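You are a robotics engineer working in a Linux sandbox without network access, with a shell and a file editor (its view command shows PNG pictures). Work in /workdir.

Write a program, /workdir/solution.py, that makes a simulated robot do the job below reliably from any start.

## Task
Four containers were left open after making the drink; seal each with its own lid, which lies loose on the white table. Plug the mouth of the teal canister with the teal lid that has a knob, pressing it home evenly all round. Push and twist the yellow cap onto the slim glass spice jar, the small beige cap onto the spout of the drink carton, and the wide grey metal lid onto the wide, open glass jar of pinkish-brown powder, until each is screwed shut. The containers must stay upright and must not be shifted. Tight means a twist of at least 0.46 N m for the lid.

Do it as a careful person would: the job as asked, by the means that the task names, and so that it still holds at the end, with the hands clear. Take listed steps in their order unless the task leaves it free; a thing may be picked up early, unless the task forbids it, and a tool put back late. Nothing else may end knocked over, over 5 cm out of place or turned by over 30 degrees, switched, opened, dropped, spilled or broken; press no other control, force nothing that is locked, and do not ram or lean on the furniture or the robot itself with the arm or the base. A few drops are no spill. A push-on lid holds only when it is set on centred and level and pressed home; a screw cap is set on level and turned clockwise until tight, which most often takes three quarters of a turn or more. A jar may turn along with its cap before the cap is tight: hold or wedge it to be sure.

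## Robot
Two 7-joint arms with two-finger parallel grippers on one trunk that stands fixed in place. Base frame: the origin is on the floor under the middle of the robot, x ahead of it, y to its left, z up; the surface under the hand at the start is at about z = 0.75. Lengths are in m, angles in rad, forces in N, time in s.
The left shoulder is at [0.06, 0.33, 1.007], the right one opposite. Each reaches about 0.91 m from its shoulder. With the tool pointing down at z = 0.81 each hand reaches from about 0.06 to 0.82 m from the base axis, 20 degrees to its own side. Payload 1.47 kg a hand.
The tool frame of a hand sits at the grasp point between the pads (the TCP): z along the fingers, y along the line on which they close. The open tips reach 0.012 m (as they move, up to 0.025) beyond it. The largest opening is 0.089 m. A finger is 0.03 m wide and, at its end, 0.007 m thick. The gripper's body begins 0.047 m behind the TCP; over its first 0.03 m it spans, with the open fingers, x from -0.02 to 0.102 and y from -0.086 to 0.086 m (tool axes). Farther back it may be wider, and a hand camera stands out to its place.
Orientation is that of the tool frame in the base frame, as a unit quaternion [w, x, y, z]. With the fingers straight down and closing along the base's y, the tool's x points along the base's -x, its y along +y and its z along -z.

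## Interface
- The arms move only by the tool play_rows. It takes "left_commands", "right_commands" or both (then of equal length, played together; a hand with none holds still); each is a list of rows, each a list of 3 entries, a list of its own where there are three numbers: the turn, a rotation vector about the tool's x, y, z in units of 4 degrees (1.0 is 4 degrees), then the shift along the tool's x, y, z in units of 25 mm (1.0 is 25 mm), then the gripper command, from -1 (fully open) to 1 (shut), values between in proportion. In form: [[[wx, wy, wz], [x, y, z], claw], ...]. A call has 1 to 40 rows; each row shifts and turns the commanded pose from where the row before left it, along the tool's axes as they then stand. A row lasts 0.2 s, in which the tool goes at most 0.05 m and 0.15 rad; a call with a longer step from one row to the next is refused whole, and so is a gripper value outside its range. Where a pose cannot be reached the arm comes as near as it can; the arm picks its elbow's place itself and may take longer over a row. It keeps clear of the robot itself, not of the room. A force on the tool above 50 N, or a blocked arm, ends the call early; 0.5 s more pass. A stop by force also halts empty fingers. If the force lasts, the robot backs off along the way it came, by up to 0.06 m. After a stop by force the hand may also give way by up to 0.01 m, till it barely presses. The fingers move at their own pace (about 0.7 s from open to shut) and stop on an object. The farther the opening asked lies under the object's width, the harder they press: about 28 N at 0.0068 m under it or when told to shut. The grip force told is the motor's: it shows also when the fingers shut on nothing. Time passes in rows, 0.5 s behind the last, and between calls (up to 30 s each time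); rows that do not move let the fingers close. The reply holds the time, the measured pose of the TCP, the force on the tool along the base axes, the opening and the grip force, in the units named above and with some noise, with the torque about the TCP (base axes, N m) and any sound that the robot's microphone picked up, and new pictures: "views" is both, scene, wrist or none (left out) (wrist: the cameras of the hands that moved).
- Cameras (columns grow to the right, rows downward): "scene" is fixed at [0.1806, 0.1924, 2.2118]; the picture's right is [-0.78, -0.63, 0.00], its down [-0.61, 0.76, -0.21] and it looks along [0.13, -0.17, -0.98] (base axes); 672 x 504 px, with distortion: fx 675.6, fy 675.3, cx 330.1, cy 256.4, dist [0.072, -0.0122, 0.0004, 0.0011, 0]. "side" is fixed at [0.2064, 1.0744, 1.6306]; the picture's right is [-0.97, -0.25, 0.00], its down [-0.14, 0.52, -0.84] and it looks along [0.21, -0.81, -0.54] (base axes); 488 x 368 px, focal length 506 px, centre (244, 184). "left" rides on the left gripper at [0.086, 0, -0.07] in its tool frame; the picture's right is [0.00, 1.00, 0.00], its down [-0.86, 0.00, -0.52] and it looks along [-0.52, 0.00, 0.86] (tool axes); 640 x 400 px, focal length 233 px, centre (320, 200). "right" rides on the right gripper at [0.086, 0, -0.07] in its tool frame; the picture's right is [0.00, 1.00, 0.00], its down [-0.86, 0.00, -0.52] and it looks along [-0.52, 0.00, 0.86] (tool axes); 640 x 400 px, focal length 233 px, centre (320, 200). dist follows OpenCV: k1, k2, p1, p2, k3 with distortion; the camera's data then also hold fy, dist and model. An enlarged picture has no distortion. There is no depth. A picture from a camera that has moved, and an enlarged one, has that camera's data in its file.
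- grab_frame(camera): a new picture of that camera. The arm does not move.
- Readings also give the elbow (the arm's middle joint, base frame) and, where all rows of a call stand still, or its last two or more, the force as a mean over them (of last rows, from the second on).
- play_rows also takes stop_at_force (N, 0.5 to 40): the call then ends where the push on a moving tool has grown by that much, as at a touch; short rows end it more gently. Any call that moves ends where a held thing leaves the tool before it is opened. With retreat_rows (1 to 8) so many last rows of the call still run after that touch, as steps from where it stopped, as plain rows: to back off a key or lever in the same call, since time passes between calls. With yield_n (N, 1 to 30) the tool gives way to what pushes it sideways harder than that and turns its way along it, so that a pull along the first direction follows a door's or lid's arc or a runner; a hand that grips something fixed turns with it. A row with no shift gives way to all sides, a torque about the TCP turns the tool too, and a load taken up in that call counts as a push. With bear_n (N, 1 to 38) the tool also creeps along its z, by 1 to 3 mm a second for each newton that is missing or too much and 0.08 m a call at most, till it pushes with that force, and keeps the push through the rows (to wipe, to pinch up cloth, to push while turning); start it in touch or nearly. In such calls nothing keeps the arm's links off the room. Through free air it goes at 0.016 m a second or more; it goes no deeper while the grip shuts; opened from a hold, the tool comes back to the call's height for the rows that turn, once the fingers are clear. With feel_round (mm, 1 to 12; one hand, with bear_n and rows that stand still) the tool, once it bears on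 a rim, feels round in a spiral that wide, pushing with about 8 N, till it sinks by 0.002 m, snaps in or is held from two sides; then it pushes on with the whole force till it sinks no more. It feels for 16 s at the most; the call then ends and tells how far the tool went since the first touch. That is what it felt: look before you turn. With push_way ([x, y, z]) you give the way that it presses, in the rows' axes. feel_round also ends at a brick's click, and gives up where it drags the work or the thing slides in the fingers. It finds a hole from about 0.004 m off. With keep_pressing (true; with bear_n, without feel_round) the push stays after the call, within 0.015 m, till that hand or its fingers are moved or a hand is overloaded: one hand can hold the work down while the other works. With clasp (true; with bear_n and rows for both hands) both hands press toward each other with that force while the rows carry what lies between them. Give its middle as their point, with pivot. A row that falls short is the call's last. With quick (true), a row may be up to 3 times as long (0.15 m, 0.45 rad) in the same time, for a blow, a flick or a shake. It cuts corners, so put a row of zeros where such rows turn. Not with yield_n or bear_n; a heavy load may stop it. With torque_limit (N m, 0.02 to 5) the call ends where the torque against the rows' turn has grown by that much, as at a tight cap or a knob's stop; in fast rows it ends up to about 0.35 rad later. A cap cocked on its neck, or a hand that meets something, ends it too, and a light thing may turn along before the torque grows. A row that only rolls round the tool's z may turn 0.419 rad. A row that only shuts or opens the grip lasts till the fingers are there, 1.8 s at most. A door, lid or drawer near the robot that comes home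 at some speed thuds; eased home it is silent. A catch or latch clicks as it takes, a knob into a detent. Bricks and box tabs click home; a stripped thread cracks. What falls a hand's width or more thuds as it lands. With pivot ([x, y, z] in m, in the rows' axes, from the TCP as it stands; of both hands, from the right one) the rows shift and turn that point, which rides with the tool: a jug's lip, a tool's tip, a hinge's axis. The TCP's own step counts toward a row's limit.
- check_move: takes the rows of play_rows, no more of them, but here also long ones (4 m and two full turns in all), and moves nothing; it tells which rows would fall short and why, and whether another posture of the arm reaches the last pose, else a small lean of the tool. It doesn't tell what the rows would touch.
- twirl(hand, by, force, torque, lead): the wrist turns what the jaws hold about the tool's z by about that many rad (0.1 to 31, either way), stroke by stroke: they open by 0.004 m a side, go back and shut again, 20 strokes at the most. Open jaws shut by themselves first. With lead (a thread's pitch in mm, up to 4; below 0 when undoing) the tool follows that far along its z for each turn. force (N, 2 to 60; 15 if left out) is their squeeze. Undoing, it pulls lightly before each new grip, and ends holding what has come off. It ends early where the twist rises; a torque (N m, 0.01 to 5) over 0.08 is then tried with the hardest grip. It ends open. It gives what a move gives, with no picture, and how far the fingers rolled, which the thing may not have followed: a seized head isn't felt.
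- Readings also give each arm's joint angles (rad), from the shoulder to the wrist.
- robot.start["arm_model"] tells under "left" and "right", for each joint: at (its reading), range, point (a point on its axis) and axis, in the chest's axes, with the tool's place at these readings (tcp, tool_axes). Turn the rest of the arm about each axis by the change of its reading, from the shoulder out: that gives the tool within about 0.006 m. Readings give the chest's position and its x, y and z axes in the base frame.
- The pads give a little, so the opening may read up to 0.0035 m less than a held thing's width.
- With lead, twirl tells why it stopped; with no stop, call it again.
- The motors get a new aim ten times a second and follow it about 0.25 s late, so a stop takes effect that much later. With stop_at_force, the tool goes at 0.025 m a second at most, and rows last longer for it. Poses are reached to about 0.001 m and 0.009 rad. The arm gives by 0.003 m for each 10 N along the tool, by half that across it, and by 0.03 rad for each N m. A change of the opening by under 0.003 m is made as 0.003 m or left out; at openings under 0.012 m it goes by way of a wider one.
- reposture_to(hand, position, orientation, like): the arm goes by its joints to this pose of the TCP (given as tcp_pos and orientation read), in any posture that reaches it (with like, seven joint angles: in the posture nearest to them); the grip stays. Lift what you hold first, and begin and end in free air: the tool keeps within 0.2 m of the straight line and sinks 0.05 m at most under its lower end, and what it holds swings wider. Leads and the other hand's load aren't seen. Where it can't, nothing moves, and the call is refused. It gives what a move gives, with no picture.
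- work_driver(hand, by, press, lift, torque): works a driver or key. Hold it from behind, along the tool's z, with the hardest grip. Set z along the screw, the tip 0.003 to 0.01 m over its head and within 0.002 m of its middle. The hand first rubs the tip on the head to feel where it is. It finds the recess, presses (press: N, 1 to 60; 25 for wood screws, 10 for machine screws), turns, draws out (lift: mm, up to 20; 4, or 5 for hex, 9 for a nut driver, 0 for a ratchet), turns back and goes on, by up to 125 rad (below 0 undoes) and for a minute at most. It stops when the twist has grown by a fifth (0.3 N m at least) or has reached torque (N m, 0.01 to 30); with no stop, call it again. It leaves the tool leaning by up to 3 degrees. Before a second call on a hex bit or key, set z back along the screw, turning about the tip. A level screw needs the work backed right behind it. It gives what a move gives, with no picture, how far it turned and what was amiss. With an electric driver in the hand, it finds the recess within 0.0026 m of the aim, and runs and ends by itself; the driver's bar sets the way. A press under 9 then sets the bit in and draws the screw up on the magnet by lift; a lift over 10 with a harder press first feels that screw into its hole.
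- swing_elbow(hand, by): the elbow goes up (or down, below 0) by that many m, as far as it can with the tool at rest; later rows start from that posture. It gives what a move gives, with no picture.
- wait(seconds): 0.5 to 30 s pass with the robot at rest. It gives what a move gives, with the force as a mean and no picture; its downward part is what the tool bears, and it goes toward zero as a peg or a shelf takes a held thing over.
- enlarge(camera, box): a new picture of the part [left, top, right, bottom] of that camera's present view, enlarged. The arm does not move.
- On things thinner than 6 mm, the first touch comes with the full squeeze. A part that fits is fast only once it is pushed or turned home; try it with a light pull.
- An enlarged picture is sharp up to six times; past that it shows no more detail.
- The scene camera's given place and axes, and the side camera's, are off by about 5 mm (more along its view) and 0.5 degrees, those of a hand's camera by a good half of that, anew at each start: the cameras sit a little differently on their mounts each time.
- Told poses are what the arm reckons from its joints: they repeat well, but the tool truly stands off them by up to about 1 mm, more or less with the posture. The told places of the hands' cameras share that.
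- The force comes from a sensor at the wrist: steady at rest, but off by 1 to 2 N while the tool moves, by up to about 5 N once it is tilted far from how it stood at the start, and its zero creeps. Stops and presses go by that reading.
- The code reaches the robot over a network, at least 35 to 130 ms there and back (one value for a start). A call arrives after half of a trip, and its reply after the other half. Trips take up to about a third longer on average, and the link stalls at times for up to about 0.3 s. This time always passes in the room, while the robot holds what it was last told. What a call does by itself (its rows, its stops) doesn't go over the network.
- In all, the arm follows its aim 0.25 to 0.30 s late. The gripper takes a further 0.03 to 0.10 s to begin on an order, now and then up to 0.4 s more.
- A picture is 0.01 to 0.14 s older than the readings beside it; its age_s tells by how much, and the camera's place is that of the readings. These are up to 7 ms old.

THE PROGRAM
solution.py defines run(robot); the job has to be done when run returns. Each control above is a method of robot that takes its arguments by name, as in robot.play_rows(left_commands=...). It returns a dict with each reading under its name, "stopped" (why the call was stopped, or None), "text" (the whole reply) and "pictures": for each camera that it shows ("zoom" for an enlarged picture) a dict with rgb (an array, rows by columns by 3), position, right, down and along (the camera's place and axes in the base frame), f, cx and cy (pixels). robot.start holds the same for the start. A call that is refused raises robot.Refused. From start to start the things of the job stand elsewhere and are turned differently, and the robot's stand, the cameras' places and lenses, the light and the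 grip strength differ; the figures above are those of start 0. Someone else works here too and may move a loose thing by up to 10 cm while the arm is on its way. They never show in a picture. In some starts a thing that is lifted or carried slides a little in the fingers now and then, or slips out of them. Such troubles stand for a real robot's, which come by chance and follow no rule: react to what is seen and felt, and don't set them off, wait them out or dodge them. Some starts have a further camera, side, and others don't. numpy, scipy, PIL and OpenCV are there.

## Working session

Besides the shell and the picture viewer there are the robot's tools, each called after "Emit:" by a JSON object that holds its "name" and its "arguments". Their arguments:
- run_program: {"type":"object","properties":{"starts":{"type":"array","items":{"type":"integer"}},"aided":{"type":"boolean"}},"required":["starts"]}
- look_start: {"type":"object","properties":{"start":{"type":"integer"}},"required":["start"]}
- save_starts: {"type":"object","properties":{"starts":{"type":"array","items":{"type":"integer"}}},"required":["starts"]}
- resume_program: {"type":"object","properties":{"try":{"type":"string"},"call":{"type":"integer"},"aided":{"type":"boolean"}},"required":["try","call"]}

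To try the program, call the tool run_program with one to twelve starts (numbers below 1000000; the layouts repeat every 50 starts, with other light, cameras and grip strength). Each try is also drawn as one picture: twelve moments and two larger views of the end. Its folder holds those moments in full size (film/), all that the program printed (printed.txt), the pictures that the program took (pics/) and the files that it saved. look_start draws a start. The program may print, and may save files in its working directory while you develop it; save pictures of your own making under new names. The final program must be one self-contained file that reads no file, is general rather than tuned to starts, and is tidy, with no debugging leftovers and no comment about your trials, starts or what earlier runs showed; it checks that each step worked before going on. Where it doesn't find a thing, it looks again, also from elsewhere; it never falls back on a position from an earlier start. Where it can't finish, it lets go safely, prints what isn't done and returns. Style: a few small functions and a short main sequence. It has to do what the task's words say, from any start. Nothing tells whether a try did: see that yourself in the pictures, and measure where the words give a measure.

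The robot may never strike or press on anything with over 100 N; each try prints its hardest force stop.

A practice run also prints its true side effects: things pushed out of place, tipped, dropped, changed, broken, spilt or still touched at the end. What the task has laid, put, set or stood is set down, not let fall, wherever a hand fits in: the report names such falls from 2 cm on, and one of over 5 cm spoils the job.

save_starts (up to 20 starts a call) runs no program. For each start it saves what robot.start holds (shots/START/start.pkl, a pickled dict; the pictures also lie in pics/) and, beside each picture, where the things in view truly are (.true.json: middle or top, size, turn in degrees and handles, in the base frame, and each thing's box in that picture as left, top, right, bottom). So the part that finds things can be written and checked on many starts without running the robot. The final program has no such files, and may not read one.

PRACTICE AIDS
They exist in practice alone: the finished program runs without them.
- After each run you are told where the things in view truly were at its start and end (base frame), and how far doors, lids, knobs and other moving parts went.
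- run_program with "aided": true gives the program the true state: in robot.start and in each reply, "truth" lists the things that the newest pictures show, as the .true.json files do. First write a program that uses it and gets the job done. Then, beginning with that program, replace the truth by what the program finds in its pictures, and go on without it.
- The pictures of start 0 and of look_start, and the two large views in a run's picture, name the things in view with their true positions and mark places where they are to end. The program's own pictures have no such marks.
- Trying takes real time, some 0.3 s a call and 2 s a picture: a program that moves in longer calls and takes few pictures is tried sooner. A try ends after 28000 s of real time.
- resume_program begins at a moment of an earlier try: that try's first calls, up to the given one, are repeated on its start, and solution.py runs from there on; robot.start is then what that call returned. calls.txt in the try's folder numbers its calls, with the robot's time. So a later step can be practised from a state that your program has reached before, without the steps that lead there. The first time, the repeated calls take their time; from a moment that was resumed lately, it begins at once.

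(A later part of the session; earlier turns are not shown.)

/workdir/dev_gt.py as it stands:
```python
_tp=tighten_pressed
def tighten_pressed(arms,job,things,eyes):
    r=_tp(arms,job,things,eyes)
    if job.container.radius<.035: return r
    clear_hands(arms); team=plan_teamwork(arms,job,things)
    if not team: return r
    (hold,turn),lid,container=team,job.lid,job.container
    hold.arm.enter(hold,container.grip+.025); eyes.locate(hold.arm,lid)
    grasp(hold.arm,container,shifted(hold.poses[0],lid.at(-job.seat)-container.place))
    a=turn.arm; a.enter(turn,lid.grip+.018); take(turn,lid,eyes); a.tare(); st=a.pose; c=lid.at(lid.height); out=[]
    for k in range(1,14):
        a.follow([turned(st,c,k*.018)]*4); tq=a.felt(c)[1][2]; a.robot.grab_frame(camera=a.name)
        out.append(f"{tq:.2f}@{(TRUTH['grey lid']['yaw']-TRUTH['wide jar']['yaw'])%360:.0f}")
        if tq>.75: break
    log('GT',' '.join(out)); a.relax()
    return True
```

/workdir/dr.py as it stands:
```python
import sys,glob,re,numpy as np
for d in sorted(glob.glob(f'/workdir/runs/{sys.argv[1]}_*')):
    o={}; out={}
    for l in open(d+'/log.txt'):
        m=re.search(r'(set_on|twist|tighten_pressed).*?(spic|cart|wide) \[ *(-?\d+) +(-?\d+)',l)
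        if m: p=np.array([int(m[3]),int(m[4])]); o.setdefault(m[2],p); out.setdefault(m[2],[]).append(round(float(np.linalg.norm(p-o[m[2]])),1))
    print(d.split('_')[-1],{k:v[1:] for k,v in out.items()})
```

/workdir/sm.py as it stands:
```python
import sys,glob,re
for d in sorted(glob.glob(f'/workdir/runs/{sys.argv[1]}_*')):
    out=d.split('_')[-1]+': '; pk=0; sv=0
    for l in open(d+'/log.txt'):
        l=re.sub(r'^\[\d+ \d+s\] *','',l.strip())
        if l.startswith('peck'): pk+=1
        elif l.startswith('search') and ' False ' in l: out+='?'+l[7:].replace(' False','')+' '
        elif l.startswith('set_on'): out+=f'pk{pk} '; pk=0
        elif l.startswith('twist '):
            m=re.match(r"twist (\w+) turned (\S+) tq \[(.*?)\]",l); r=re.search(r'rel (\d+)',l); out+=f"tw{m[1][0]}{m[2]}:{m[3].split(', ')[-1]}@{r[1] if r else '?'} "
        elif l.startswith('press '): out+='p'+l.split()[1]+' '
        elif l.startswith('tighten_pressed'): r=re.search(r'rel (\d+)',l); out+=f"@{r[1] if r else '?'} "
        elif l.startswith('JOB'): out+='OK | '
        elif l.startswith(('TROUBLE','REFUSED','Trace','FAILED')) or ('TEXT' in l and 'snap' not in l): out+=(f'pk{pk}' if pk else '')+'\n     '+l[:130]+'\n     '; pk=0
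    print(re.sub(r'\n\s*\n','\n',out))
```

```bash
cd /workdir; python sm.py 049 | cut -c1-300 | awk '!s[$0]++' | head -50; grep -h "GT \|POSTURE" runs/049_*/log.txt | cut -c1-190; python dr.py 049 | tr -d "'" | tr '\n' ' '
```

```text
start0: pk2 p0.00 OK | pk34 twF4.5:0.0@212 twT5.0:0.59@187 OK | pk5 twF4.5:0.1@283 twT5.0:0.53@260 OK | pk3 twF4.3:0.03@35 p0.24 p0.08 p0.33 p0.26 p0.29 p0.44 @14 OK | 
start10: pk1 
     TEXT: play_rows ['heard: pop']
     p0.01 OK | pk2 twF4.5:0.02@120 twT6.0:0.65@33 OK | pk2 twF4.5:0.14@228 twT5.2:0.62@205 OK | pk8 twF4.5:0.04@182 p0.13 p0.23 p0.43 p0.41 @165 OK | 
start15: pk6 p-0.03 OK | pk2 twF4.5:0.11@199 p-0.12 p-0.13 p-0.14 p-0.23 p-0.14 p-0.30 p-0.05 p-0.17 p0.04 p-0.12 p-0.11 p-0.21 @191 
     TROUBLE yellow cap False the yellow cap is on, but did not prove to be tight
     pk6 twF4.5:0.05@123 twT4.9:0.54@105 OK | pk2 twF4.5:0.14@116 p0.27 p0.24 p0.37 p0.26 @105 OK | 
start21: pk1 p0.01 OK | pk2 twF4.5:0.01@295 twT4.9:0.65@278 OK | pk6 twF4.5:0.08@76 twT5.3:0.59@57 OK | pk2 twF4.5:0.14@294 p0.49 p0.41 @282 OK | 
start29: ?canister 0.03 [408. -65.] ?spice jar 0.12 [ 1. -1.] pk1 p0.02 OK | pk2 twF4.5:0.07@280 p0.29 p0.21 p0.33 p0.24 p0.29 p0.17 @273 
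     pk2 twF4.5:0.15@303 twT4.9:0.58@285 OK | pk6 twF4.5:0.04@31 p0.19 
     TEXT: play_rows ['stops so far: 1, the hardest at 51 N', 'stopped in row 7 (left hand): the force on the tool passed its limit at 
     p0.00 p0.07 
     TEXT: play_rows ['stops so far: 2, the hardest at 53 N', 'stopped in row 6 (left hand): the force on the tool passed its limit at 
     p0.00 
     TEXT: play_rows ['stops so far: 3, the hardest at 53 N', 'stopped in row 6 (left hand): the force on the tool passed its limit at 
     TEXT: play_rows ['stops so far: 4, the hardest at 53 N', 'stopped in row 19 (left hand): the force on the tool passed its limit at
     p0.00 p0.10 
     TEXT: play_rows ['stops so far: 5, the hardest at 53 N', 'stopped in row 8 (left hand): the force on the tool passed its limit at 
     TEXT: play_rows ['stops so far: 6, the hardest at 53 N', 'stopped in row 7 (left hand): the force on the tool passed its limit at 
     p0.00 p-0.02 
     TEXT: play_rows ['stops so far: 7, the hardest at 53 N', 'stopped in row 11 (left hand): the force on the tool passed its limit at
     p0.00 p-0.08 @13 
     TROUBLE grey lid False the grey lid is on, but did not prove to be tight
     
start34: pk1 
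     p0.00 OK | pk2 twF4.5:0.02@304 twT4.7:0.54@291 OK | pk6 twF4.5:0.17@112 twT4.9:0.57@97 OK | pk2 twF4.5:0.09@174 p0.27 p0.13 p0.36 p0.40 @161 OK | 
start5: pk1 
     p0.00 OK | pk2 twF4.5:0.09@39 twT4.8:0.55@26 OK | pk2 twF4.5:0.11@186 twT4.9:0.55@166 OK | pk2 twF4.5:0.07@200 p0.32 p0.32 p0.41 p0.35 @186 OK | 
start7: pk1 
     p-0.02 OK | pk5 twF4.5:0.03@302 twT4.9:0.66@285 OK | pk5 twF4.5:0.15@228 twT5.0:0.68@209 OK | pk2 twF4.5:0.05@339 p0.25 p0.34 p0.20 p0.31 p0.33 p0.34 @328 OK | 
[564 800s] GT -0.03@15 0.51@14 0.48@15 0.61@14 0.63@14 0.71@13 0.74@12 0.76@11
[532 831s] GT 0.12@105 0.51@105 0.63@104 0.68@104 0.72@103 0.75@102 0.80@101
[17 32s]    POSTURE left 0.19 [ 0.845  0.326  0.192  1.342 -0.058  1.475 -0.016] [ 0.993   0.4046  0.0051  1.4444 -0.002   1.2926 -0.0487]
[406 595s] GT 0.37@282 0.46@282 0.61@282 0.64@281 0.65@280 0.68@280 0.70@279 0.75@278 0.74@277 0.77@277
[418 687s]    POSTURE left 0.86 [-0.876  1.618  1.573  1.569  0.019 -0.344 -1.632] [-0.3239  1.9031  1.9639  0.7068 -0.7772  0.0304 -1.303 ]
[265 396s]    POSTURE left 0.14 [ 0.297  0.353 -0.07   1.475  0.024  1.312  1.796] [ 0.4129  0.3612 -0.2129  1.4723  0.0773  1.3165  1.7649]
[416 621s] GT 0.29@161 0.46@161 0.61@160 0.66@159 0.69@159 0.68@158 0.71@158 0.65@157 0.74@157 0.75@156
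[136 211s]    POSTURE right 0.14 [ 0.295  0.51   0.171  1.255 -0.084  1.388 -0.415] [ 0.3992  0.5628  0.0349  1.2963 -0.0194  1.2829 -0.4387]
[406 628s] GT 0.30@186 0.50@186 0.65@186 0.69@185 0.73@184 0.73@183 0.78@182
[445 633s] GT 0.32@328 0.57@327 0.55@327 0.63@326 0.65@324 0.62@324 0.71@323 0.74@322 0.78@322
start0 {spic: [7.0, 7.1], cart: [3.2, 5.1], wide: [4.1, 1.4]} start10 {spic: [1.0, 2.2], cart: [4.1, 4.5], wide: [5.1, 5.0]} start15 {spic: [1.4, 2.2], cart: [2.2, 3.2], wide: [1.0, 1.4]} start21 {spic: [2.2, 2.8], cart: [2.8, 2.8], wide: [2.8, 1.4]} start29 {spic: [0.0, 5.0], cart: [2.2, 4.0], wide: [4.0, 2.0]} start34 {spic: [4.1, 3.2], cart: [1.4, 1.4], wide: [1.4, 2.2]} start5 {spic: [3.6, 4.1], cart: [1.0, 1.0], wide: [2.0, 3.0]} start7 {spic: [4.2, 4.5], cart: [1.0, 1.0], wide: [4.5, 2.2]} 
```

```bash
cd /workdir; wc -l src/*.py; cat src/a_base.py src/b_model.py src/c_things.py
```

```text
   68 src/a_base.py
   68 src/b_model.py
   50 src/c_things.py
  173 src/d_plan.py
  142 src/e_arm.py
   30 src/f0_looks.py
   73 src/f1_view.py
  130 src/f2_eyes.py
  261 src/g_steps.py
   28 src/h_run.py
 1023 total
"""Seals the canister, the spice jar, the carton and the wide jar, each with its own lid."""
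from dataclasses import dataclass, field, replace
from itertools import cycle, product

import cv2
import numpy as np
from scipy.optimize import least_squares
from scipy.spatial.transform import Rotation

TABLE = 0.75
UP = np.array([0.0, 0.0, 1.0])
POLE = np.array([-0.07, 0.0])       # the upright between the arms
OPEN = 0.089        # widest opening of the jaws
TRAVEL = 1.11       # height of the TCP on the way between places
TIGHT = 0.46        # twist that a screwed lid needs, N m
RUN_DOWN = 4.3      # turn that takes a screwed lid freely down to its seat


class Trouble(Exception):
    """A step did not work out; the hands are free to try it again."""


def rot(vector):
    return Rotation.from_rotvec(vector).as_matrix()


def rotvec(matrix):
    return Rotation.from_matrix(matrix).as_rotvec()


def tool(yaw, lean):
    """Tool axes: fingers down, then leaning toward the heading yaw, camera on top."""
    return rot(UP * yaw) @ rot([0, -lean, 0]) @ np.diag([1.0, -1.0, -1.0])


def reach(width):
    """How far the finger tips stand beyond the TCP at an opening."""
    return np.interp(width, [0, .015, .027, .045, .061, .075, OPEN], [.0242, .0253, .025, .0235, .021, .017, .012])


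def tips_at(point, yaw, lean, width, centred=True):
    """The pose with the lowest edge of the finger tips at a point; centred, the pads' middle is brought nearer it."""
    axes = tool(yaw, lean)
    short = centred * np.interp(lean, [0, .7, 1.3], [.015, 0, -.006]) * np.array([np.cos(yaw), np.sin(yaw), 0])
    return point - short + axes @ [.015, 0, -reach(width)], axes


def turned(pose, centre, angle):
    """A pose turned clockwise about the upright line through centre."""
    turn = rot(-UP * angle)
    return centre + turn @ (pose[0] - centre), turn @ pose[1]


def shifted(pose, by):
    return pose[0] + by, pose[1]


def near(pose, other):
    return np.linalg.norm(pose[0] - other[0]) < .05 and np.linalg.norm(pose[1] - other[1]) < .4


def between(start, end, step=.04, turn=.14):
    """Poses along the straight way from start (left out) to end."""
    shift, swing = end[0] - start[0], rotvec(end[1] @ start[1].T)
    count = int(max(np.linalg.norm(shift) / step, np.linalg.norm(swing) / turn)) + 1
    return [(start[0] + shift * i / count, rot(swing * i / count) @ start[1]) for i in range(1, count + 1)]


class Model:
    """Kinematics, give and bulk of one arm; works on many postures at once."""
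    STIFFNESS = np.array([1255, 1255, 700, 700, 700, 940, 940.0])
    # Balls that fill the hand (x, y, z, radius in tool axes) and how far each moves out with the opening.
    HAND = np.array([[0, .012, -.012, .014, .5], [0, .018, -.035, .016, .5], [0, .032, -.058, .027, .38],
                     [0, .03, -.072, .03, 0], [0, .025, -.112, .042, 0], [-.026, .018, -.098, .028, 0],
                     [0, 0, -.068, .027, 0], [.082, 0, -.066, .027, 0], [.055, 0, -.115, .022, 0],
                     [0, 0, -.155, .044, 0], [0, 0, -.2, .046, 0], [0, 0, -.247, .05, 0]])
    HAND = np.vstack([HAND[:6] * [1, -1, 1, 1, -1], HAND])

    def __init__(self, start, name):
        model = start["arm_model"][name]
        chest, axes = np.array(start["chest position"]), np.array(start["chest axes"])
        self.at, (self.low, self.high) = np.array(model["at"]), np.array(model["range"]).T
        self.points, self.axes = np.array(model["point"]) @ axes + chest, np.array(model["axis"]) @ axes
        self.axes /= np.linalg.norm(self.axes, axis=1, keepdims=True)
        self.tcp, self.tool = model["tcp"] @ axes + chest, rot(rotvec((model["tool_axes"] @ axes).T))
        self.shoulder, self.side = self.points[0], np.sign(self.points[0, 1])

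    def chain(self, joints):
        """TCP, tool axes, Jacobian, joint places and joint axes for rows of joint angles."""
        turn, shift = np.tile(np.eye(3), (len(joints), 1, 1)), np.zeros((len(joints), 3))
        points, axes = [], []
        for point, axis, angle in zip(self.points, self.axes, (joints - self.at).T):
            points.append(turn @ point + shift)
            axes.append(turn @ axis)
            turn = turn @ rot(angle[:, None] * axis)
            shift = points[-1] - turn @ point
        tcp, points, axes = turn @ self.tcp + shift, np.stack(points, 1), np.stack(axes, 1)
        jacobian = np.concatenate([np.cross(axes, tcp[:, None] - points), axes], 2).transpose(0, 2, 1)
        return tcp, turn @ self.tool, jacobian, points, axes

    def solve(self, places, turns, joints, rounds):
        """Joint angles near the given ones that reach the poses, and which of them do."""
        weight = np.array([1, 1, 1, .3, .3, .3])
        for _ in range(rounds):
            tcp, axes, jacobian = self.chain(joints)[:3]
            miss = weight * np.hstack([places - tcp, rotvec(turns @ axes.transpose(0, 2, 1))])
            jacobian = weight[:, None] * jacobian
            back = jacobian.transpose(0, 2, 1)
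            step = (back @ np.linalg.solve(jacobian @ back + 1e-4 * np.eye(6), miss[..., None]))[..., 0]
            joints = np.clip(joints + step / np.maximum(1, np.abs(step).max(1, keepdims=True) / .5), self.low, self.high)
        return joints, np.linalg.norm(miss, axis=1) < 5e-4

    def seeds(self, place):
        """Postures to start the search from: elbow up, the wrist rolled five ways."""
        heading = -self.side * np.arctan2(*(place - self.shoulder)[1::-1])
        return np.array([[heading, .3, 0, 1.6, roll, 1, spin] for roll, spin in
                         ((0, 0), (1.5, 1.5), (-1.5, -1.5), (2.6, 2.6), (-2.6, -2.6))])

    def give(self, joints):
        """How far the tool yields to a force and a torque, as a 6 x 6 matrix."""
        _, (axes,), (jacobian,) = self.chain(joints[None])[:3]
        give = jacobian / self.STIFFNESS @ jacobian.T
        give[:3, :3] += axes @ np.diag([.00015, .00015, .0003]) @ axes.T
        give[3:, 3:] += .025 * np.eye(3)
        return give

    def bulk(self, joints, width):
        """Centres and radii of balls that fill the hand and the forearm."""
        tcp, axes, _, points, joint_axes = self.chain(joints)
        hand = tcp[:, None] + (self.HAND[:, :3] + np.outer(self.HAND[:, 4], [0, width, 0])) @ axes.transpose(0, 2, 1)
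        elbow, wrist, across = points[:, 3], points[:, 4], .045 * joint_axes[:, 5]
        forearm = [elbow + (wrist - elbow) * part for part in (0, .25, .5)]
        forearm += [elbow + (wrist - elbow) * part + side * across for part in (.78, 1) for side in (-1, 1)]
        return np.concatenate([hand, np.stack(forearm, 1)], 1), np.r_[self.HAND[:, 3], .08, .075, .06, [.048] * 4]


@dataclass(eq=False)
class Thing:
    """A lid or a container: an upright body of known size, at the place where it was last seen."""
    name: str
    radius: float
    height: float
    grip: float             # width between the pads when it is held
    grip_height: float      # height over its foot of the finger tips (lids) or the TCP (containers)
    length: float = 0       # of a box, half its long side; radius is then half its short one
    place: np.ndarray = None
    yaw: float = 0
    seen: bool = False      # the last survey found it
    missed: list = field(default_factory=list)      # places where a close look did not

    def at(self, height):
        return self.place + UP * height

    def distance(self, points):
        """From points to the thing's outside."""
        x, y, z = np.moveaxis((points - self.place) @ rot(UP * self.yaw), -1, 0)
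        if self.length:
            beside = np.hypot(np.maximum(np.abs(x) - self.length, 0), np.maximum(np.abs(y) - self.radius, 0))
        else:
            beside = np.maximum(np.hypot(x, y) - self.radius, 0)
        return np.hypot(beside, np.maximum(z - self.height, 0))


@dataclass
class Job:
    lid: Thing
    container: Thing
    seat: float             # height of the lid's foot over the table when it is home
    screwed: bool = True
    origin: np.ndarray = None       # where the container stood before it was touched
    placed: bool = False    # the lid is on its container
    turned: float = 0       # how far it has been turned there, rad
    tries: int = 0
    done: bool = False
    fault: str = ""


def make_jobs():
    return [
        Job(Thing("teal lid", .056, .044, .021, .029), Thing("canister", .053, .135, 0, 0), .121, False),
        Job(Thing("yellow cap", .0195, .018, .039, .002), Thing("spice jar", .0215, .1, .043, .045), .086),
        Job(Thing("beige cap", .0135, .011, .027, .002), Thing("carton", .0305, .203, .061, .12, .045), .1955),
        Job(Thing("grey lid", .0305, .015, .061, .002), Thing("wide jar", .036, .103, .072, .045), .0915),
    ]
```

```bash
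cd /workdir; cat src/d_plan.py src/e_arm.py
```

```text
@dataclass
class Route:
    """Poses that an arm can pass through; mostly the way out from a working pose, along which the hand also goes in."""
    arm: object
    yaw: float
    lean: float
    poses: list
    joints: np.ndarray = None
    score: float = 0
    stroke: float = 0       # how far the hand can turn about the work
    trunk: object = None    # the route that this one branches from


def way_out(arm, pose, rise, upright=None):
    """Working pose, the pose over it, the pose that looks at it, and the entry at travel height."""
    over = shifted(pose, UP * rise)
    look = shifted(pose, (pose[1] if upright is None else upright) @ [-.03, 0, -.14])
    look[0][2] = max(look[0][2], over[0][2])
    inward = (arm.model.shoulder - look[0]) * [1, 1, 0]
    inward *= .6 * max(0, 1 - .42 / np.linalg.norm(inward))
    return [pose, over, look, shifted(look, inward + UP * max(0, TRAVEL - look[0][2]))]


def clearance(centres, radii, things, target=None):
    """The least room round each set of balls; the fingers may touch the table and the target."""
    body = radii > .02
    room = (centres[..., 2] - radii - TABLE)[:, body].min(1)
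    for thing in things:
        gap = thing.distance(centres) - radii
        room = np.minimum(room, gap[:, body].min(1) + .01 if thing in target else gap.min(1))
    return room


def rate(model, joints, width, things, target):
    """How comfortable postures are: room to all things, and to joint limits and a stretched elbow; below 0 is unfit."""
    limits = np.minimum(joints - model.low, model.high - joints).min(1)
    centres, radii = model.bulk(joints, width)
    own = np.linalg.norm(np.maximum(centres - model.shoulder, [-9, -9, 0]), axis=2) - radii
    other, pole = ((np.linalg.norm(centres[..., :2] - axis, axis=2) - radii).min(1)
                   for axis in (model.shoulder[:2] * [1, -1], POLE))
    return np.min([(clearance(centres, radii, things, target) - .008) / .025, (other - .17) / .05, (pole - .07) / .05,
                   (own[:, :len(model.HAND)].min(1) - .1) / .05, (limits - .05) / .25, (joints[:, 3] - .4) / .6,
                   np.ones(len(joints))], 0)


def feasible(routes, width, things, target, strokes=()):
    """Those of one arm's routes that it can follow, each in its best posture and with its longest stroke, best first."""
    model, barred = routes[0].arm.model, routes[0].arm.barred
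    routes = [route for route in routes if not any(near(pose, bad) for pose in route.poses for bad in barred)]
    if not routes:
        return []
    joints = np.vstack([route.trunk.joints[-1] if route.trunk else model.seeds(route.poses[0][0]) for route in routes])
    index = np.arange(len(joints)) * len(routes) // len(joints)
    places, turns = (np.array([[pose[i] for pose in route.poses] for route in routes]) for i in (0, 1))
    joints, reached = model.solve(places[index, 0], turns[index, 0], joints, 30)
    score = np.where(reached, rate(model, joints, width, things, target), -1)
    index, joints, score = index[score > 0], joints[score > 0], score[score > 0]
    if not len(index):
        return []
    way = [joints]
    for leg in range(places.shape[1] - 1):
        place, axes = places[index, leg], turns[index, leg]
        shift, swing = places[index, leg + 1] - place, rotvec(turns[index, leg + 1] @ axes.transpose(0, 2, 1))
        for part in np.linspace(0, 1, int(max(3, np.abs(shift).max() / .05, np.abs(swing).max() / .3)) + 2)[1:]:
            joints, reached = model.solve(place + shift * part, rot(swing * part) @ axes, joints, 6)
            score = np.minimum(score, np.where(reached, rate(model, joints, width, things, target), -1))
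            way.append(joints)
    stroke, joints, worst = np.zeros(len(index)), way[0], score
    for angle in strokes:
        turn, centre = rot(-UP * angle), target[0].place
        joints, reached = model.solve(centre + (places[index, 0] - centre) @ turn.T, turn @ turns[index, 0], joints, 6)
        worst = np.minimum(worst, np.where(reached, rate(model, joints, width, things, target), -1))
        longer = worst > (0 if angle == strokes[0] else .7 * np.maximum(score, 0))
        score = worst if angle == strokes[0] else score
        stroke[longer] = angle
        way.insert(0, np.where(longer[:, None], joints, way[0]))
    way = np.stack(way, 1)
    wound = np.abs(way[:, -1, [2, 4]]) @ [.1, .06]
    found = [replace(routes[i], joints=way[n], stroke=stroke[n],
                     score=routes[i].score + score[n] + .4 * stroke[n] - .3 * abs(routes[i].lean) - wound[n])
             for n, i in enumerate(index) if score[n] > 0]
    return sorted(found, key=lambda route: -route.score)


HEADINGS = np.radians(np.arange(0, 360, 10))
LEANS = (0, .35, .6, .8, .95)
STROKES = np.arange(.4, 1.45, .2)


def lid_routes(arm, lid, foot, leans, things, target, strokes=(), rise=.05):
    """Ways to a lid whose foot is at the given point, with the fingers beside it."""
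    grip = foot + UP * lid.grip_height
    routes = [Route(arm, yaw, lean, way_out(arm, tips_at(grip, yaw, lean, lid.grip), rise))
              for lean in leans for yaw in HEADINGS]
    return feasible(routes, lid.grip + .018, things, target, strokes)


def crossing(put, lid, turn):
    """The way in along a route as far as over the container, from there level across to the lid, and down to it."""
    _, over, look, entry = put.poses
    pick = tips_at(lid.at(lid.grip_height), put.yaw + turn, put.lean, lid.grip)
    above = shifted(pick, UP * (over[0][2] - pick[0][2]))
    return Route(put.arm, put.yaw + turn, put.lean, [entry, look, over, above, pick], score=put.score, trunk=put)


def plan_carry(arms, job, things):
    """The way for one hand to carry a lid level to its container, no higher than need be."""
    lid, container = job.lid, job.container
    line = np.linspace(lid.place, container.place, 40) * [1, 1, 0]
    top = max(thing.at(thing.height)[2] for thing in things if thing.distance(line).min() < lid.radius + .025)
    for spare in (.025, .09, .16):
        found = []
        for arm in arms:
            puts = lid_routes(arm, lid, container.at(job.seat), LEANS, things, [container, lid],
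                              STROKES if job.screwed else (), top + spare - TABLE - job.seat)
            routes = [crossing(put, lid, turn) for put in puts[::len(puts) // 120 + 1] for turn in np.arange(-2.5, 3, .5)]
            found += routes and feasible(routes, lid.grip + .018, things, [container, lid])
        if found:
            return max(found, key=lambda route: route.score)
    raise Trouble(f"no arm has room to carry the {lid.name} to the {container.name}")


def press_routes(arms, job, things):
    """Ways for a level hand to lay the knuckles of its fingers across a lid that is on its container, best first."""
    lid, found = job.lid, []
    others = [thing for thing in things if thing not in (lid, job.container)]
    for arm in arms:
        routes = []
        for yaw in np.radians(np.arange(-90, 91, 5)):
            axes = tool(yaw, 1.55)
            pose = lid.at(lid.height) + axes @ [.017, 0, .014], axes
            routes.append(Route(arm, yaw, 0, way_out(arm, pose, .03, tool(yaw, .5))))
        found += feasible(routes, lid.grip - .023, others, [lid], (.15, .3))
    return sorted(found, key=lambda route: -route.score)


def hold_routes(arm, container, things):
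    """Ways for a hand that lies nearly level to take a container by its sides; a box is taken by its near end."""
    if container.length:
        options = product(container.yaw + np.array([0, np.pi]), (.7, .9, 1.1, 1.3, 1.5), (0, np.pi), (0, .03, .05))
    else:
        options = product(np.radians(np.arange(-140, 141, 10)), (.95, 1.1, 1.25, 1.4), (0,), (-.012, 0, .012))
    routes = []
    for yaw, lean, spin, higher in options:
        axes = tool(yaw, lean) @ rot(UP * spin)
        place = container.at(container.grip_height + higher) - max(.009, container.length - .012) * axes[:, 2] * [1, 1, 0]
        routes.append(Route(arm, yaw, lean, way_out(arm, (place, axes), .03, tool(yaw, lean / 2))))
    return feasible(routes, min(OPEN, container.grip + .025), things, [container])


def plan_teamwork(arms, job, things):
    """Routes for one hand to hold the container and for the other to twist its lid, or None."""
    best, best_score = None, -np.inf
    for holder, twister in (arms, arms[::-1]):
        holds = hold_routes(holder, job.container, things)
        twists = holds and lid_routes(twister, job.lid, job.lid.place, LEANS + (1.1, 1.25), things, [job.container, job.lid], (.2, .4, .6))
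        if not twists:
            continue
        ways = np.array([twist.joints[[0, 1, 2, 6, 10, -1]] for twist in twists])
        centres, radii = twister.model.bulk(ways.reshape(-1, 7), job.lid.grip + .018)
        forearm = np.arange(len(radii)) >= len(Model.HAND)
        berth = .015 * (forearm[:, None] | forearm)     # the robot keeps farther from its forearms
        for hold in holds[::len(holds) // 150 + 1]:
            (held,), sizes = holder.model.bulk(hold.joints[:1], job.container.grip)
            gaps = np.linalg.norm(centres[:, :, None] - held, axis=3) - radii[:, None] - sizes
            least, room = ((gaps - part * berth).reshape(len(twists), -1).min(1) for part in (1, 2))
            scores = hold.score + np.array([twist.score for twist in twists]) + np.minimum(room / .02, 1) - (room < .006)
            scores[least < .004] = -np.inf
            if scores.max() > best_score:
                best, best_score = (hold, twists[scores.argmax()]), scores.max()
    return best


class Arm:
    """One arm: its latest readings, the pose it is told to hold, and its basic moves."""

    def __init__(self, robot, name):
        self.robot, self.name, self.model = robot, name, Model(robot.start, name)
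        self.claw, self.route, self.snapped, self.zero = -1.0, None, False, np.zeros((2, 3))
        self.barred = []        # poses that it turned out not to reach
        self.read(robot.start)
        self.aim = self.pose

    def read(self, reply):
        w, x, y, z = reply[self.name + "_orientation"]
        self.pose = np.array(reply[self.name + "_tcp_pos"]), Rotation.from_quat([x, y, z, w]).as_matrix()
        self.joints = np.array(reply[self.name + "_joint angles"])
        self.width = reply[self.name + "_gripper_width"]
        self.load = np.array([reply[self.name + "_wrist_force"], reply[self.name + "_ft_torque"]])
        self.stopped = reply.get("stopped")
        for line in reply.get("text", "").splitlines():
            if line.startswith("heard:") and ("snap" in line or "pop" in line):
                self.snapped = line.rfind("snap") > line.rfind("pop")

    def follow(self, poses, **options):
        """Plays the poses, one to a row; tells whether the call ran to its end."""
        for first in range(0, len(poses), 40):
            rows, (place, axes) = [], self.aim
            for pose in poses[first:first + 40]:
                turn, shift = rotvec(axes.T @ pose[1]) / np.radians(4), (pose[0] - place) @ axes / .025
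                rows.append([turn.tolist(), shift.tolist(), self.claw])
                place, axes = pose
            self.read(self.robot.play_rows(**{self.name + "_commands": rows}, **options))
            self.aim = self.pose if self.stopped else (place, axes)
            if self.stopped:
                return False
        return True

    def move(self, *poses, step=.04):
        """Through free air, by straight lines."""
        way = [pose for start, end in zip((self.aim,) + poses, poses) for pose in between(start, end, step)]
        if not self.follow(way) or np.linalg.norm(self.pose[0] - poses[-1][0]) > .012:
            self.aim, self.barred = self.pose, self.barred + list(poses) * (not self.stopped)
            raise Trouble(f"the {self.name} hand did not get where it was sent ({self.stopped})")

    def settle(self, pose):
        """Moves, and makes good what the arm falls short by."""
        self.move(pose)
        for _ in range(2):
            if np.linalg.norm(self.pose[0] - pose[0]) > .0006 or np.linalg.norm(self.pose[1] - pose[1]) > .008:
                self.aim = self.pose
                self.move(pose)

    def feel(self, pose, force=3.0, step=.004):
        """Moves until something is touched; tells how far the hand is then from the pose."""
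        self.follow(between(self.aim, pose, step), stop_at_force=force)
        return np.linalg.norm(self.pose[0] - pose[0])

    def jaws(self, width):
        self.claw = float(np.clip(1 - 2 * width / OPEN, -1, 1))
        self.follow([self.aim])

    def holds(self, thing):
        return self.claw == 1 and abs(self.width + .001 - thing.grip) < .004

    def release(self):
        """Stops pushing, and opens the jaws if they were told to grip."""
        self.relax()
        if self.claw == 1:
            self.jaws(self.width + .018)

    def tare(self):
        """Takes the present load, at rest, as zero."""
        self.follow([self.aim] * 3)
        self.zero = self.load @ self.pose[1]

    def felt(self, point):
        """Force on the hand and torque about a point, since the last tare."""
        force, torque = self.load - self.zero @ self.pose[1].T
        return force, torque + np.cross(self.pose[0] - point, force)

    def strained(self, pose, point, force, torque=(0, 0, 0)):
        """What the yielding arm must be told so that it stays at the pose under this load at the point."""
        (joints,), _ = self.model.solve(pose[0], pose[1][None], self.joints[None], 6)
        give = self.model.give(joints) @ np.r_[force, torque + np.cross(point - pose[0], force)]
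        return pose[0] - give[:3], rot(-give[3:]) @ pose[1]

    def relax(self):
        """Stops pushing and stays where the hand is."""
        self.follow(between(self.aim, self.pose, .005))

    def reposture(self, pose, joints):
        """By the joints to a pose; tells whether the arm found a way."""
        x, y, z, w = Rotation.from_matrix(pose[1]).as_quat()
        try:
            self.read(self.robot.reposture_to(hand=self.name, position=pose[0].tolist(),
                                              orientation=[w, x, y, z], like=joints.tolist()))
        except self.robot.Refused:
            return False
        self.aim = self.pose
        if self.stopped:
            raise Trouble(f"the {self.name} arm was stopped on its way ({self.stopped})")
        return True

    def travel(self, pose, joints):
        """From one pose at travel height to another; if need be by way of an upright upper arm, where it unwinds."""
        if self.reposture(pose, joints):
            return
        first, _, third, _, roll, bend, spin = self.joints
        heading = np.angle(np.exp(1j * (first + third)))
        for step in ([first, 0, third, 1.3, roll, bend, spin], [heading, 0, 0, 1.3, roll, bend, spin],
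                     [heading, 0, 0, 1.3, 0, 1.5, 0]):
            (place,), (axes,) = self.model.chain(np.array([step]))[:2]
            self.reposture((place, axes), np.array(step))
        if not self.reposture(pose, joints):
            self.barred.append(pose)
            raise Trouble(f"the {self.name} arm finds no way")

    def visit(self, place, yaw, lean):
        """Goes to a pose at travel height in the plain posture."""
        self.leave()
        pose = np.array(place), tool(yaw, lean)
        self.travel(pose, self.model.solve(pose[0], pose[1][None], self.model.seeds(pose[0])[:1], 30)[0][0])

    def park(self):
        self.visit([.3, self.model.side * .47, 1.17], self.model.side * .4, 0)

    def enter(self, route, width=None):
        """Goes in along a route as far as the pose that looks at the work, with the jaws set to a width if one is given."""
        self.leave()
        if width:
            self.jaws(width)
        self.travel(route.poses[-1], route.joints[-1])
        self.route = route
        self.move(route.poses[-2])

    def leave(self):
        """Straight up, and back out along the route by which it came."""
        if self.route:
            _, over, look, entry = self.route.poses
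            lifted = shifted(self.pose, UP * max(0, over[0][2] - self.pose[0][2]))
            self.route, self.aim = None, self.pose
            self.move(lifted, over, look, entry)
```

```bash
cd /workdir; cat src/f0_looks.py src/f1_view.py src/f2_eyes.py
```

```text
# Parts of a circle, in degrees from the side that faces the camera.
FRONT, NEAR, FLANKS, FAR, ROUND = (0, 45), (0, 90), (60, 120), (90, 180), (0, 180)
# Edges that a thing shows: radius, height over its foot, and part.
RIMS = {
    "teal lid": [(.0546, .013, NEAR), (.0542, .0155, FAR), (.0108, .0375, NEAR), (.0104, .0408, FAR)],
    "yellow cap": [(.0196, 0, NEAR), (.0188, .0153, FAR)],
    "beige cap": [(.0138, 0, NEAR), (.012, .0098, FAR)],
    "grey lid": [(.0308, 0, NEAR), (.0298, .015, ROUND)],
    "canister": [(.052, .135, ROUND)],
    "spice jar": [(.0163, .0995, FAR), (.0132, .1, NEAR), (.0126, .0823, FAR), (.021, .07, FLANKS)],
    "carton": [(.009, .2035, ROUND), (.0158, .1932, ROUND)],
    "wide jar": [(.0306, .086, ROUND), (.0272, .0883, NEAR), (.0274, .0852, FAR), (.0276, .101, ROUND)],
}
# Arcs of known hue (log red / green, log blue / green): first a thing's own colour, then what lies round it.
WHITE, TAN = (0, 0), (.1, -.19)
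HUES = {
    "teal lid": [(.035, .022, ROUND, (-.5, 0)), (.003, .044, ROUND, (.25, -.37))],
    "yellow cap": [(.011, .018, ROUND, (.21, -1.13)), (.032, 0, ROUND, WHITE)],
    "beige cap": [(.006, .011, ROUND, TAN), (.026, 0, ROUND, WHITE)],
    "grey lid": [(.018, .015, ROUND, (.03, -.08)), (.045, 0, ROUND, WHITE)],
    "canister": [(.053, .04, FRONT, (-.4, 0)), (.04, .135, ROUND, (-.07, -.04))],
    "spice jar": [(.008, .078, ROUND, (.33, -.28)), (.03, .07, FLANKS, WHITE), (.024, .1, FAR, WHITE)],
    "carton": [(.024, .192, ROUND, TAN), (.0125, .194, ROUND, (.02, -.04))],
    "wide jar": [(.02, .035, ROUND, (.24, -.14)), (.028, .01, NEAR, (.22, -.12)), (.045, .04, FLANKS, WHITE)],
}
# Edges of a finger in tool axes, with y from its pad.
FINGER = np.array([[[.015, .0015, .012], [.015, .0055, .012]], [[.011, 0, .012], [-.011, 0, .012]],
                   [[-.015, 0, .007], [-.015, 0, -.015]], [[.015, .007, .009], [.015, .007, -.002]]])


class View:
    """A picture and its camera; tells what is seen at points of the room."""

    def __init__(self, picture, offset=0.0, blur=1.2):
        self.place = picture["position"] + offset
        self.axes = np.array([picture["right"], picture["down"], picture["along"]])
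        self.focus, self.centre = picture["f"], np.array([picture["cx"], picture["cy"]]) - .5
        image = cv2.GaussianBlur(picture["rgb"].astype(np.float32), (0, 0), blur)
        self.colours = image / np.percentile(image + 1, 75, axis=(0, 1)).astype(np.float32)
        across, down = (cv2.Sobel(self.colours, -1, *way, scale=blur / 8) for way in ((1, 0), (0, 1)))
        self.slopes = np.dstack([(a * b).sum(2) for a, b in ((across, across), (across, down), (down, down))])

    def pixels(self, points):
        local = (points - self.place) @ self.axes.T
        return self.centre + self.focus * local[..., :2] / np.maximum(local[..., 2:], .001)

    def sample(self, layer, pixels):
        """A layer's values at the pixels; NaN outside the picture."""
        flat = pixels.reshape(-1, 2).astype(np.float32)
        sheet = np.resize(flat, (len(flat) // 1000 + 1, 1000, 2))
        values = cv2.remap(layer, sheet, None, cv2.INTER_LINEAR, borderValue=(np.nan,) * 3)
        return values.reshape(-1, 3)[:len(flat)].reshape(pixels.shape[:-1] + (3,))

    def edge(self, points, tangents):
        """How clearly an edge runs through each point along its tangent, up to 1."""
        pixels = self.pixels(points)
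        along = self.pixels(points + .0005 * tangents) - pixels
        u, v = np.moveaxis(along / (np.linalg.norm(along, axis=-1, keepdims=True) + 1e-9), -1, 0)
        uu, uv, vv = np.moveaxis(self.sample(self.slopes, pixels), -1, 0)
        crossing = np.sqrt(np.abs(v * v * uu - 2 * u * v * uv + u * u * vv))
        running = np.sqrt(np.abs(u * u * uu + 2 * u * v * uv + v * v * vv))
        return np.nan_to_num((crossing - running) / (crossing + .06))

    def arc(self, feet, radius, height, part, count):
        """Points and tangents, from each foot, of a level circle's part as this camera faces it."""
        angles = (np.arange(count) + .5) * 360 / count - 180
        toward = self.place - feet
        angles = np.radians(angles[(abs(angles) > part[0]) & (abs(angles) < part[1])]) + np.arctan2(toward[:, 1:2], toward[:, :1])
        outward = np.stack([np.cos(angles), np.sin(angles), 0 * angles], -1)
        return radius * outward + height * UP, np.cross(UP, outward)

    def rims(self, feet, rims, count=72):
        """How well the rims of a thing show if it stands at each of the feet."""
        arcs = [self.arc(feet, *rim, count) for rim in rims]
        points, tangents = (np.concatenate(parts, 1) for parts in zip(*arcs))
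        return self.edge(feet[:, None] + points, tangents).mean(1)

    def hue(self, feet, radius, height, part, hue):
        """How well the colour on an arc matches a hue, up to 1."""
        points = feet[:, None] + self.arc(feet, radius, height, part, 8)[0]
        colours = np.log(self.sample(self.colours, self.pixels(points)) + .03)
        miss = np.linalg.norm(colours[..., ::2] - colours[..., 1:2] - hue, axis=-1) / (.025 + .28 * np.hypot(*hue))
        return np.nan_to_num(np.exp(-miss ** 2 / 2)).mean(1)


def best_fit(score, spans, steps):
    """The values within plus and minus the spans that score highest, and that score; a grid, then finer ones."""
    best, steps = np.zeros(len(spans)), np.array(steps, float)
    counts = np.ceil(np.array(spans) / steps)
    for _ in range(5):
        grid = best + steps * np.array(list(product(*(np.arange(-count, count + 1) for count in counts))))
        scores = np.concatenate([score(part) for part in np.array_split(grid, len(grid) // 2000 + 1)])
        best, steps, counts = grid[scores.argmax()], steps / 2, np.minimum(counts, 3)
    return best, scores.max()


def lines(*ends):
    """Points and tangents along straight lines, each given by its two ends."""
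    points = np.vstack([np.linspace(start, end, 10) for start, end in ends])
    ways = np.repeat([np.subtract(end, start) for start, end in ends], 10, 0)
    return points, ways / np.linalg.norm(ways, axis=1, keepdims=True)


class Eyes:
    """Finds things with the hand cameras."""
    GRID = np.moveaxis(np.mgrid[.15:1.05:.003, -.55:.55:.003], 0, -1)

    def __init__(self, robot, arms):
        self.robot, self.asides = robot, cycle((.2, .08, .32))
        self.mounts = {arm: (View(robot.start["pictures"][arm.name]), arm.pose) for arm in arms}
        self.offsets = {arm: (np.zeros(3), 0) for arm in arms}      # where each camera really sits, and how surely

    def view(self, arm, point, radius):
        """An enlarged view of what lies round a point."""
        mount, (place, axes) = self.mounts[arm]
        point = place + axes @ ((point - arm.pose[0]) @ arm.pose[1])
        depth = (point - mount.place) @ mount.axes[2]
        middle, half, size = mount.pixels(point), mount.focus * radius / depth, 2 * mount.centre + 1
        box = np.r_[np.clip(middle - half, 0, size - 40), np.clip(middle + half, 40, size)].astype(int).tolist()
        picture = self.robot.enlarge(camera=arm.name, box=box)["pictures"]["zoom"]
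        return View(picture, arm.pose[1] @ self.offsets[arm][0], max(1.0, picture["f"] * .00033 / depth))

    def calibrate(self, arm):
        """Finds how far the camera sits from its told place, by the outline of the open fingers."""
        view, (place, axes) = self.view(arm, arm.pose[0], .065), arm.pose
        finger = FINGER + [0, arm.width / 2, 0]
        points, tangents = lines(*place + np.vstack([finger, finger * [1, -1, 1]]) @ axes.T)
        more, score = best_fit(lambda by: view.edge(points - (by @ axes.T)[:, None], tangents).mean(1), [.011] * 3, [.0007] * 3)
        if score > self.offsets[arm][1]:
            self.offsets[arm] = self.offsets[arm][0] + more, score

    def overview(self, arms):
        """Four views of the table, each time from other places."""
        aside, pictures = next(self.asides), []
        for arm in arms:
            arm.jaws(OPEN)
            for ahead, height, lean in ((.62, 1.15, .6), (.36, 1.2, .2)):
                arm.visit([ahead, aside * arm.model.side, height], 0, lean)
                if self.offsets[arm][1] < .72:
                    self.calibrate(arm)
                pictures.append((self.robot.grab_frame(camera=arm.name)["pictures"][arm.name], arm, arm.pose[1]))
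            arm.park()
        return [View(picture, axes @ self.offsets[arm][0], .9) for picture, arm, axes in pictures]

    def search(self, views, thing, level, near=np.zeros(3), within=np.inf):
        """The likeliest place of a thing whose foot is at a level, its score, and whether it stands out."""
        feet = np.insert(self.GRID, 2, level, -1)
        scores = np.zeros((len(views),) + feet.shape[:2])
        for view, score in zip(views, scores):
            score += np.linalg.norm(self.GRID - near[:2], axis=-1) < within
            for arc in HUES[thing.name][:None if level == TABLE else 1]:
                score[score > .1] *= view.hue(feet[score > .1], *arc)
            score[score <= .1] = 0
            score[score > 0] = np.sqrt(score[score > 0]) * view.rims(feet[score > 0], RIMS[thing.name], 16)
            score[:] = cv2.dilate(score, np.ones((3, 3)))
        total = cv2.GaussianBlur(np.sort(scores, 0)[-1 - len(views) // 4:].mean(0), (0, 0), 1)
        for place in thing.missed:
            total[np.linalg.norm(self.GRID - place[:2], axis=-1) < .015] *= .7
        place = feet.reshape(-1, 3)[total.argmax()]
        rival = total[np.linalg.norm(feet - place, axis=-1) > .025].max()
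        return place, total.max(), total.max() > max(.13, 1.35 * rival)

    def survey(self, arms, jobs):
        """Finds the lids and containers of the jobs; looks again from elsewhere while any is in doubt."""
        views = []
        for _ in range(3):
            views += self.overview(arms)
            if all([self.identify(views, job) for job in jobs]):
                return

    def identify(self, views, job):
        """Places a job's lid and container as the views show them; tells whether that is sure."""
        lid, container = job.lid, job.container
        found = {thing: self.search(views, thing, TABLE) for thing in (lid, container)}
        if job.origin is not None:      # the lid has been brought there, and may have stayed
            level = job.seat if job.placed else container.height
            on_top = self.search(views, lid, TABLE + level, container.place, .12 if job.placed else .02)
            if on_top[1] > found[lid][1]:
                found = {lid: on_top, container: (on_top[0] - UP * level,) + on_top[1:]}
            else:
                job.placed, job.turned = False, 0.0
        for thing, (place, score, _) in found.items():
            thing.seen = score > .08
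            if thing.seen and (thing.place is None or np.linalg.norm(place - thing.place) > .008):
                thing.place = place
        if container.length and container.seen:
            self.fit_yaw(views, container, .003)
        return all(sure for _, _, sure in found.values())

    def fit_yaw(self, views, box, slack):
        """Turns a box to where the edges of its top show best."""
        corners = np.array([[1, 1], [1, -1], [-1, -1], [-1, 1]]) * [box.length, box.radius]
        corners = np.insert(corners, 2, box.height - .011, 1)
        points, tangents = lines(*zip(corners, np.roll(corners, 1, 0)))
        yaws = np.radians(np.arange(0, 180, 1.5))
        turns = rot(-UP * yaws[:, None])
        places = box.place + slack * np.array(list(product(*[(-1, -.5, 0, .5, 1)] * 2, [0])))[:, None, None]
        scores = sum(view.edge(places + points @ turns, tangents @ turns).mean(-1).max(0) for view in views)
        box.yaw = yaws[scores.argmax()]

    def find_yaw(self, arm, box):
        self.fit_yaw([self.view(arm, box.at(box.height), box.length + .025)], box, .0015)

    def locate(self, arm, thing, raised=0.0):
        """Finds exactly where a thing is that should be in front of the hand, raised by so much over its place."""
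        view = self.view(arm, thing.at(thing.height), max(thing.radius, .02) + .022)
        sight = thing.at(thing.height) - view.place
        slope, sideways = -sight[2] / np.linalg.norm(sight), np.cross(sight, UP) / np.hypot(*sight[:2])
        if slope < .1:      # rims that are seen edge on tell nothing
            return
        ways = np.array([sideways, np.cross(sideways, UP) if slope > .6 else UP])
        shift, score = best_fit(lambda by: view.rims(thing.at(raised) + by @ ways, RIMS[thing.name]), [.015] * 2, [.0006] * 2)
        if score < (.22 if slope > .6 else .15) or np.linalg.norm(shift) > .015:
            thing.missed.append(thing.place)
            raise Trouble(f"the {thing.name} is not where it was seen before")
        thing.place = thing.place + shift @ ways * [1, 1, 0]

    def in_hand(self, arm, lid, foot):
        """Finds where a held lid's foot is in the hand; gives that, and the line of sight along which it is unsure."""
        foot, across = arm.pose[0] + arm.pose[1] @ foot, arm.pose[1][:, 1]
        view = self.view(arm, foot + UP * lid.height / 2, lid.radius + .022)
        sight = foot + UP * lid.height / 2 - view.place
        ways = np.array([np.cross(across, UP), across, sight / sight[2]])

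        def score(by):
            return view.rims(foot + by @ ways, RIMS[lid.name], 48) - 12 * np.minimum(np.abs(by[:, 2]), .005)

        by, best = best_fit(score, [.012, .0012, .009], [.0006, .0006, .0015])
        if best < .15:
            raise Trouble(f"the {lid.name} has slipped in the fingers")
        return (foot + by @ ways - arm.pose[0]) @ arm.pose[1], ways[2] @ arm.pose[1]
```

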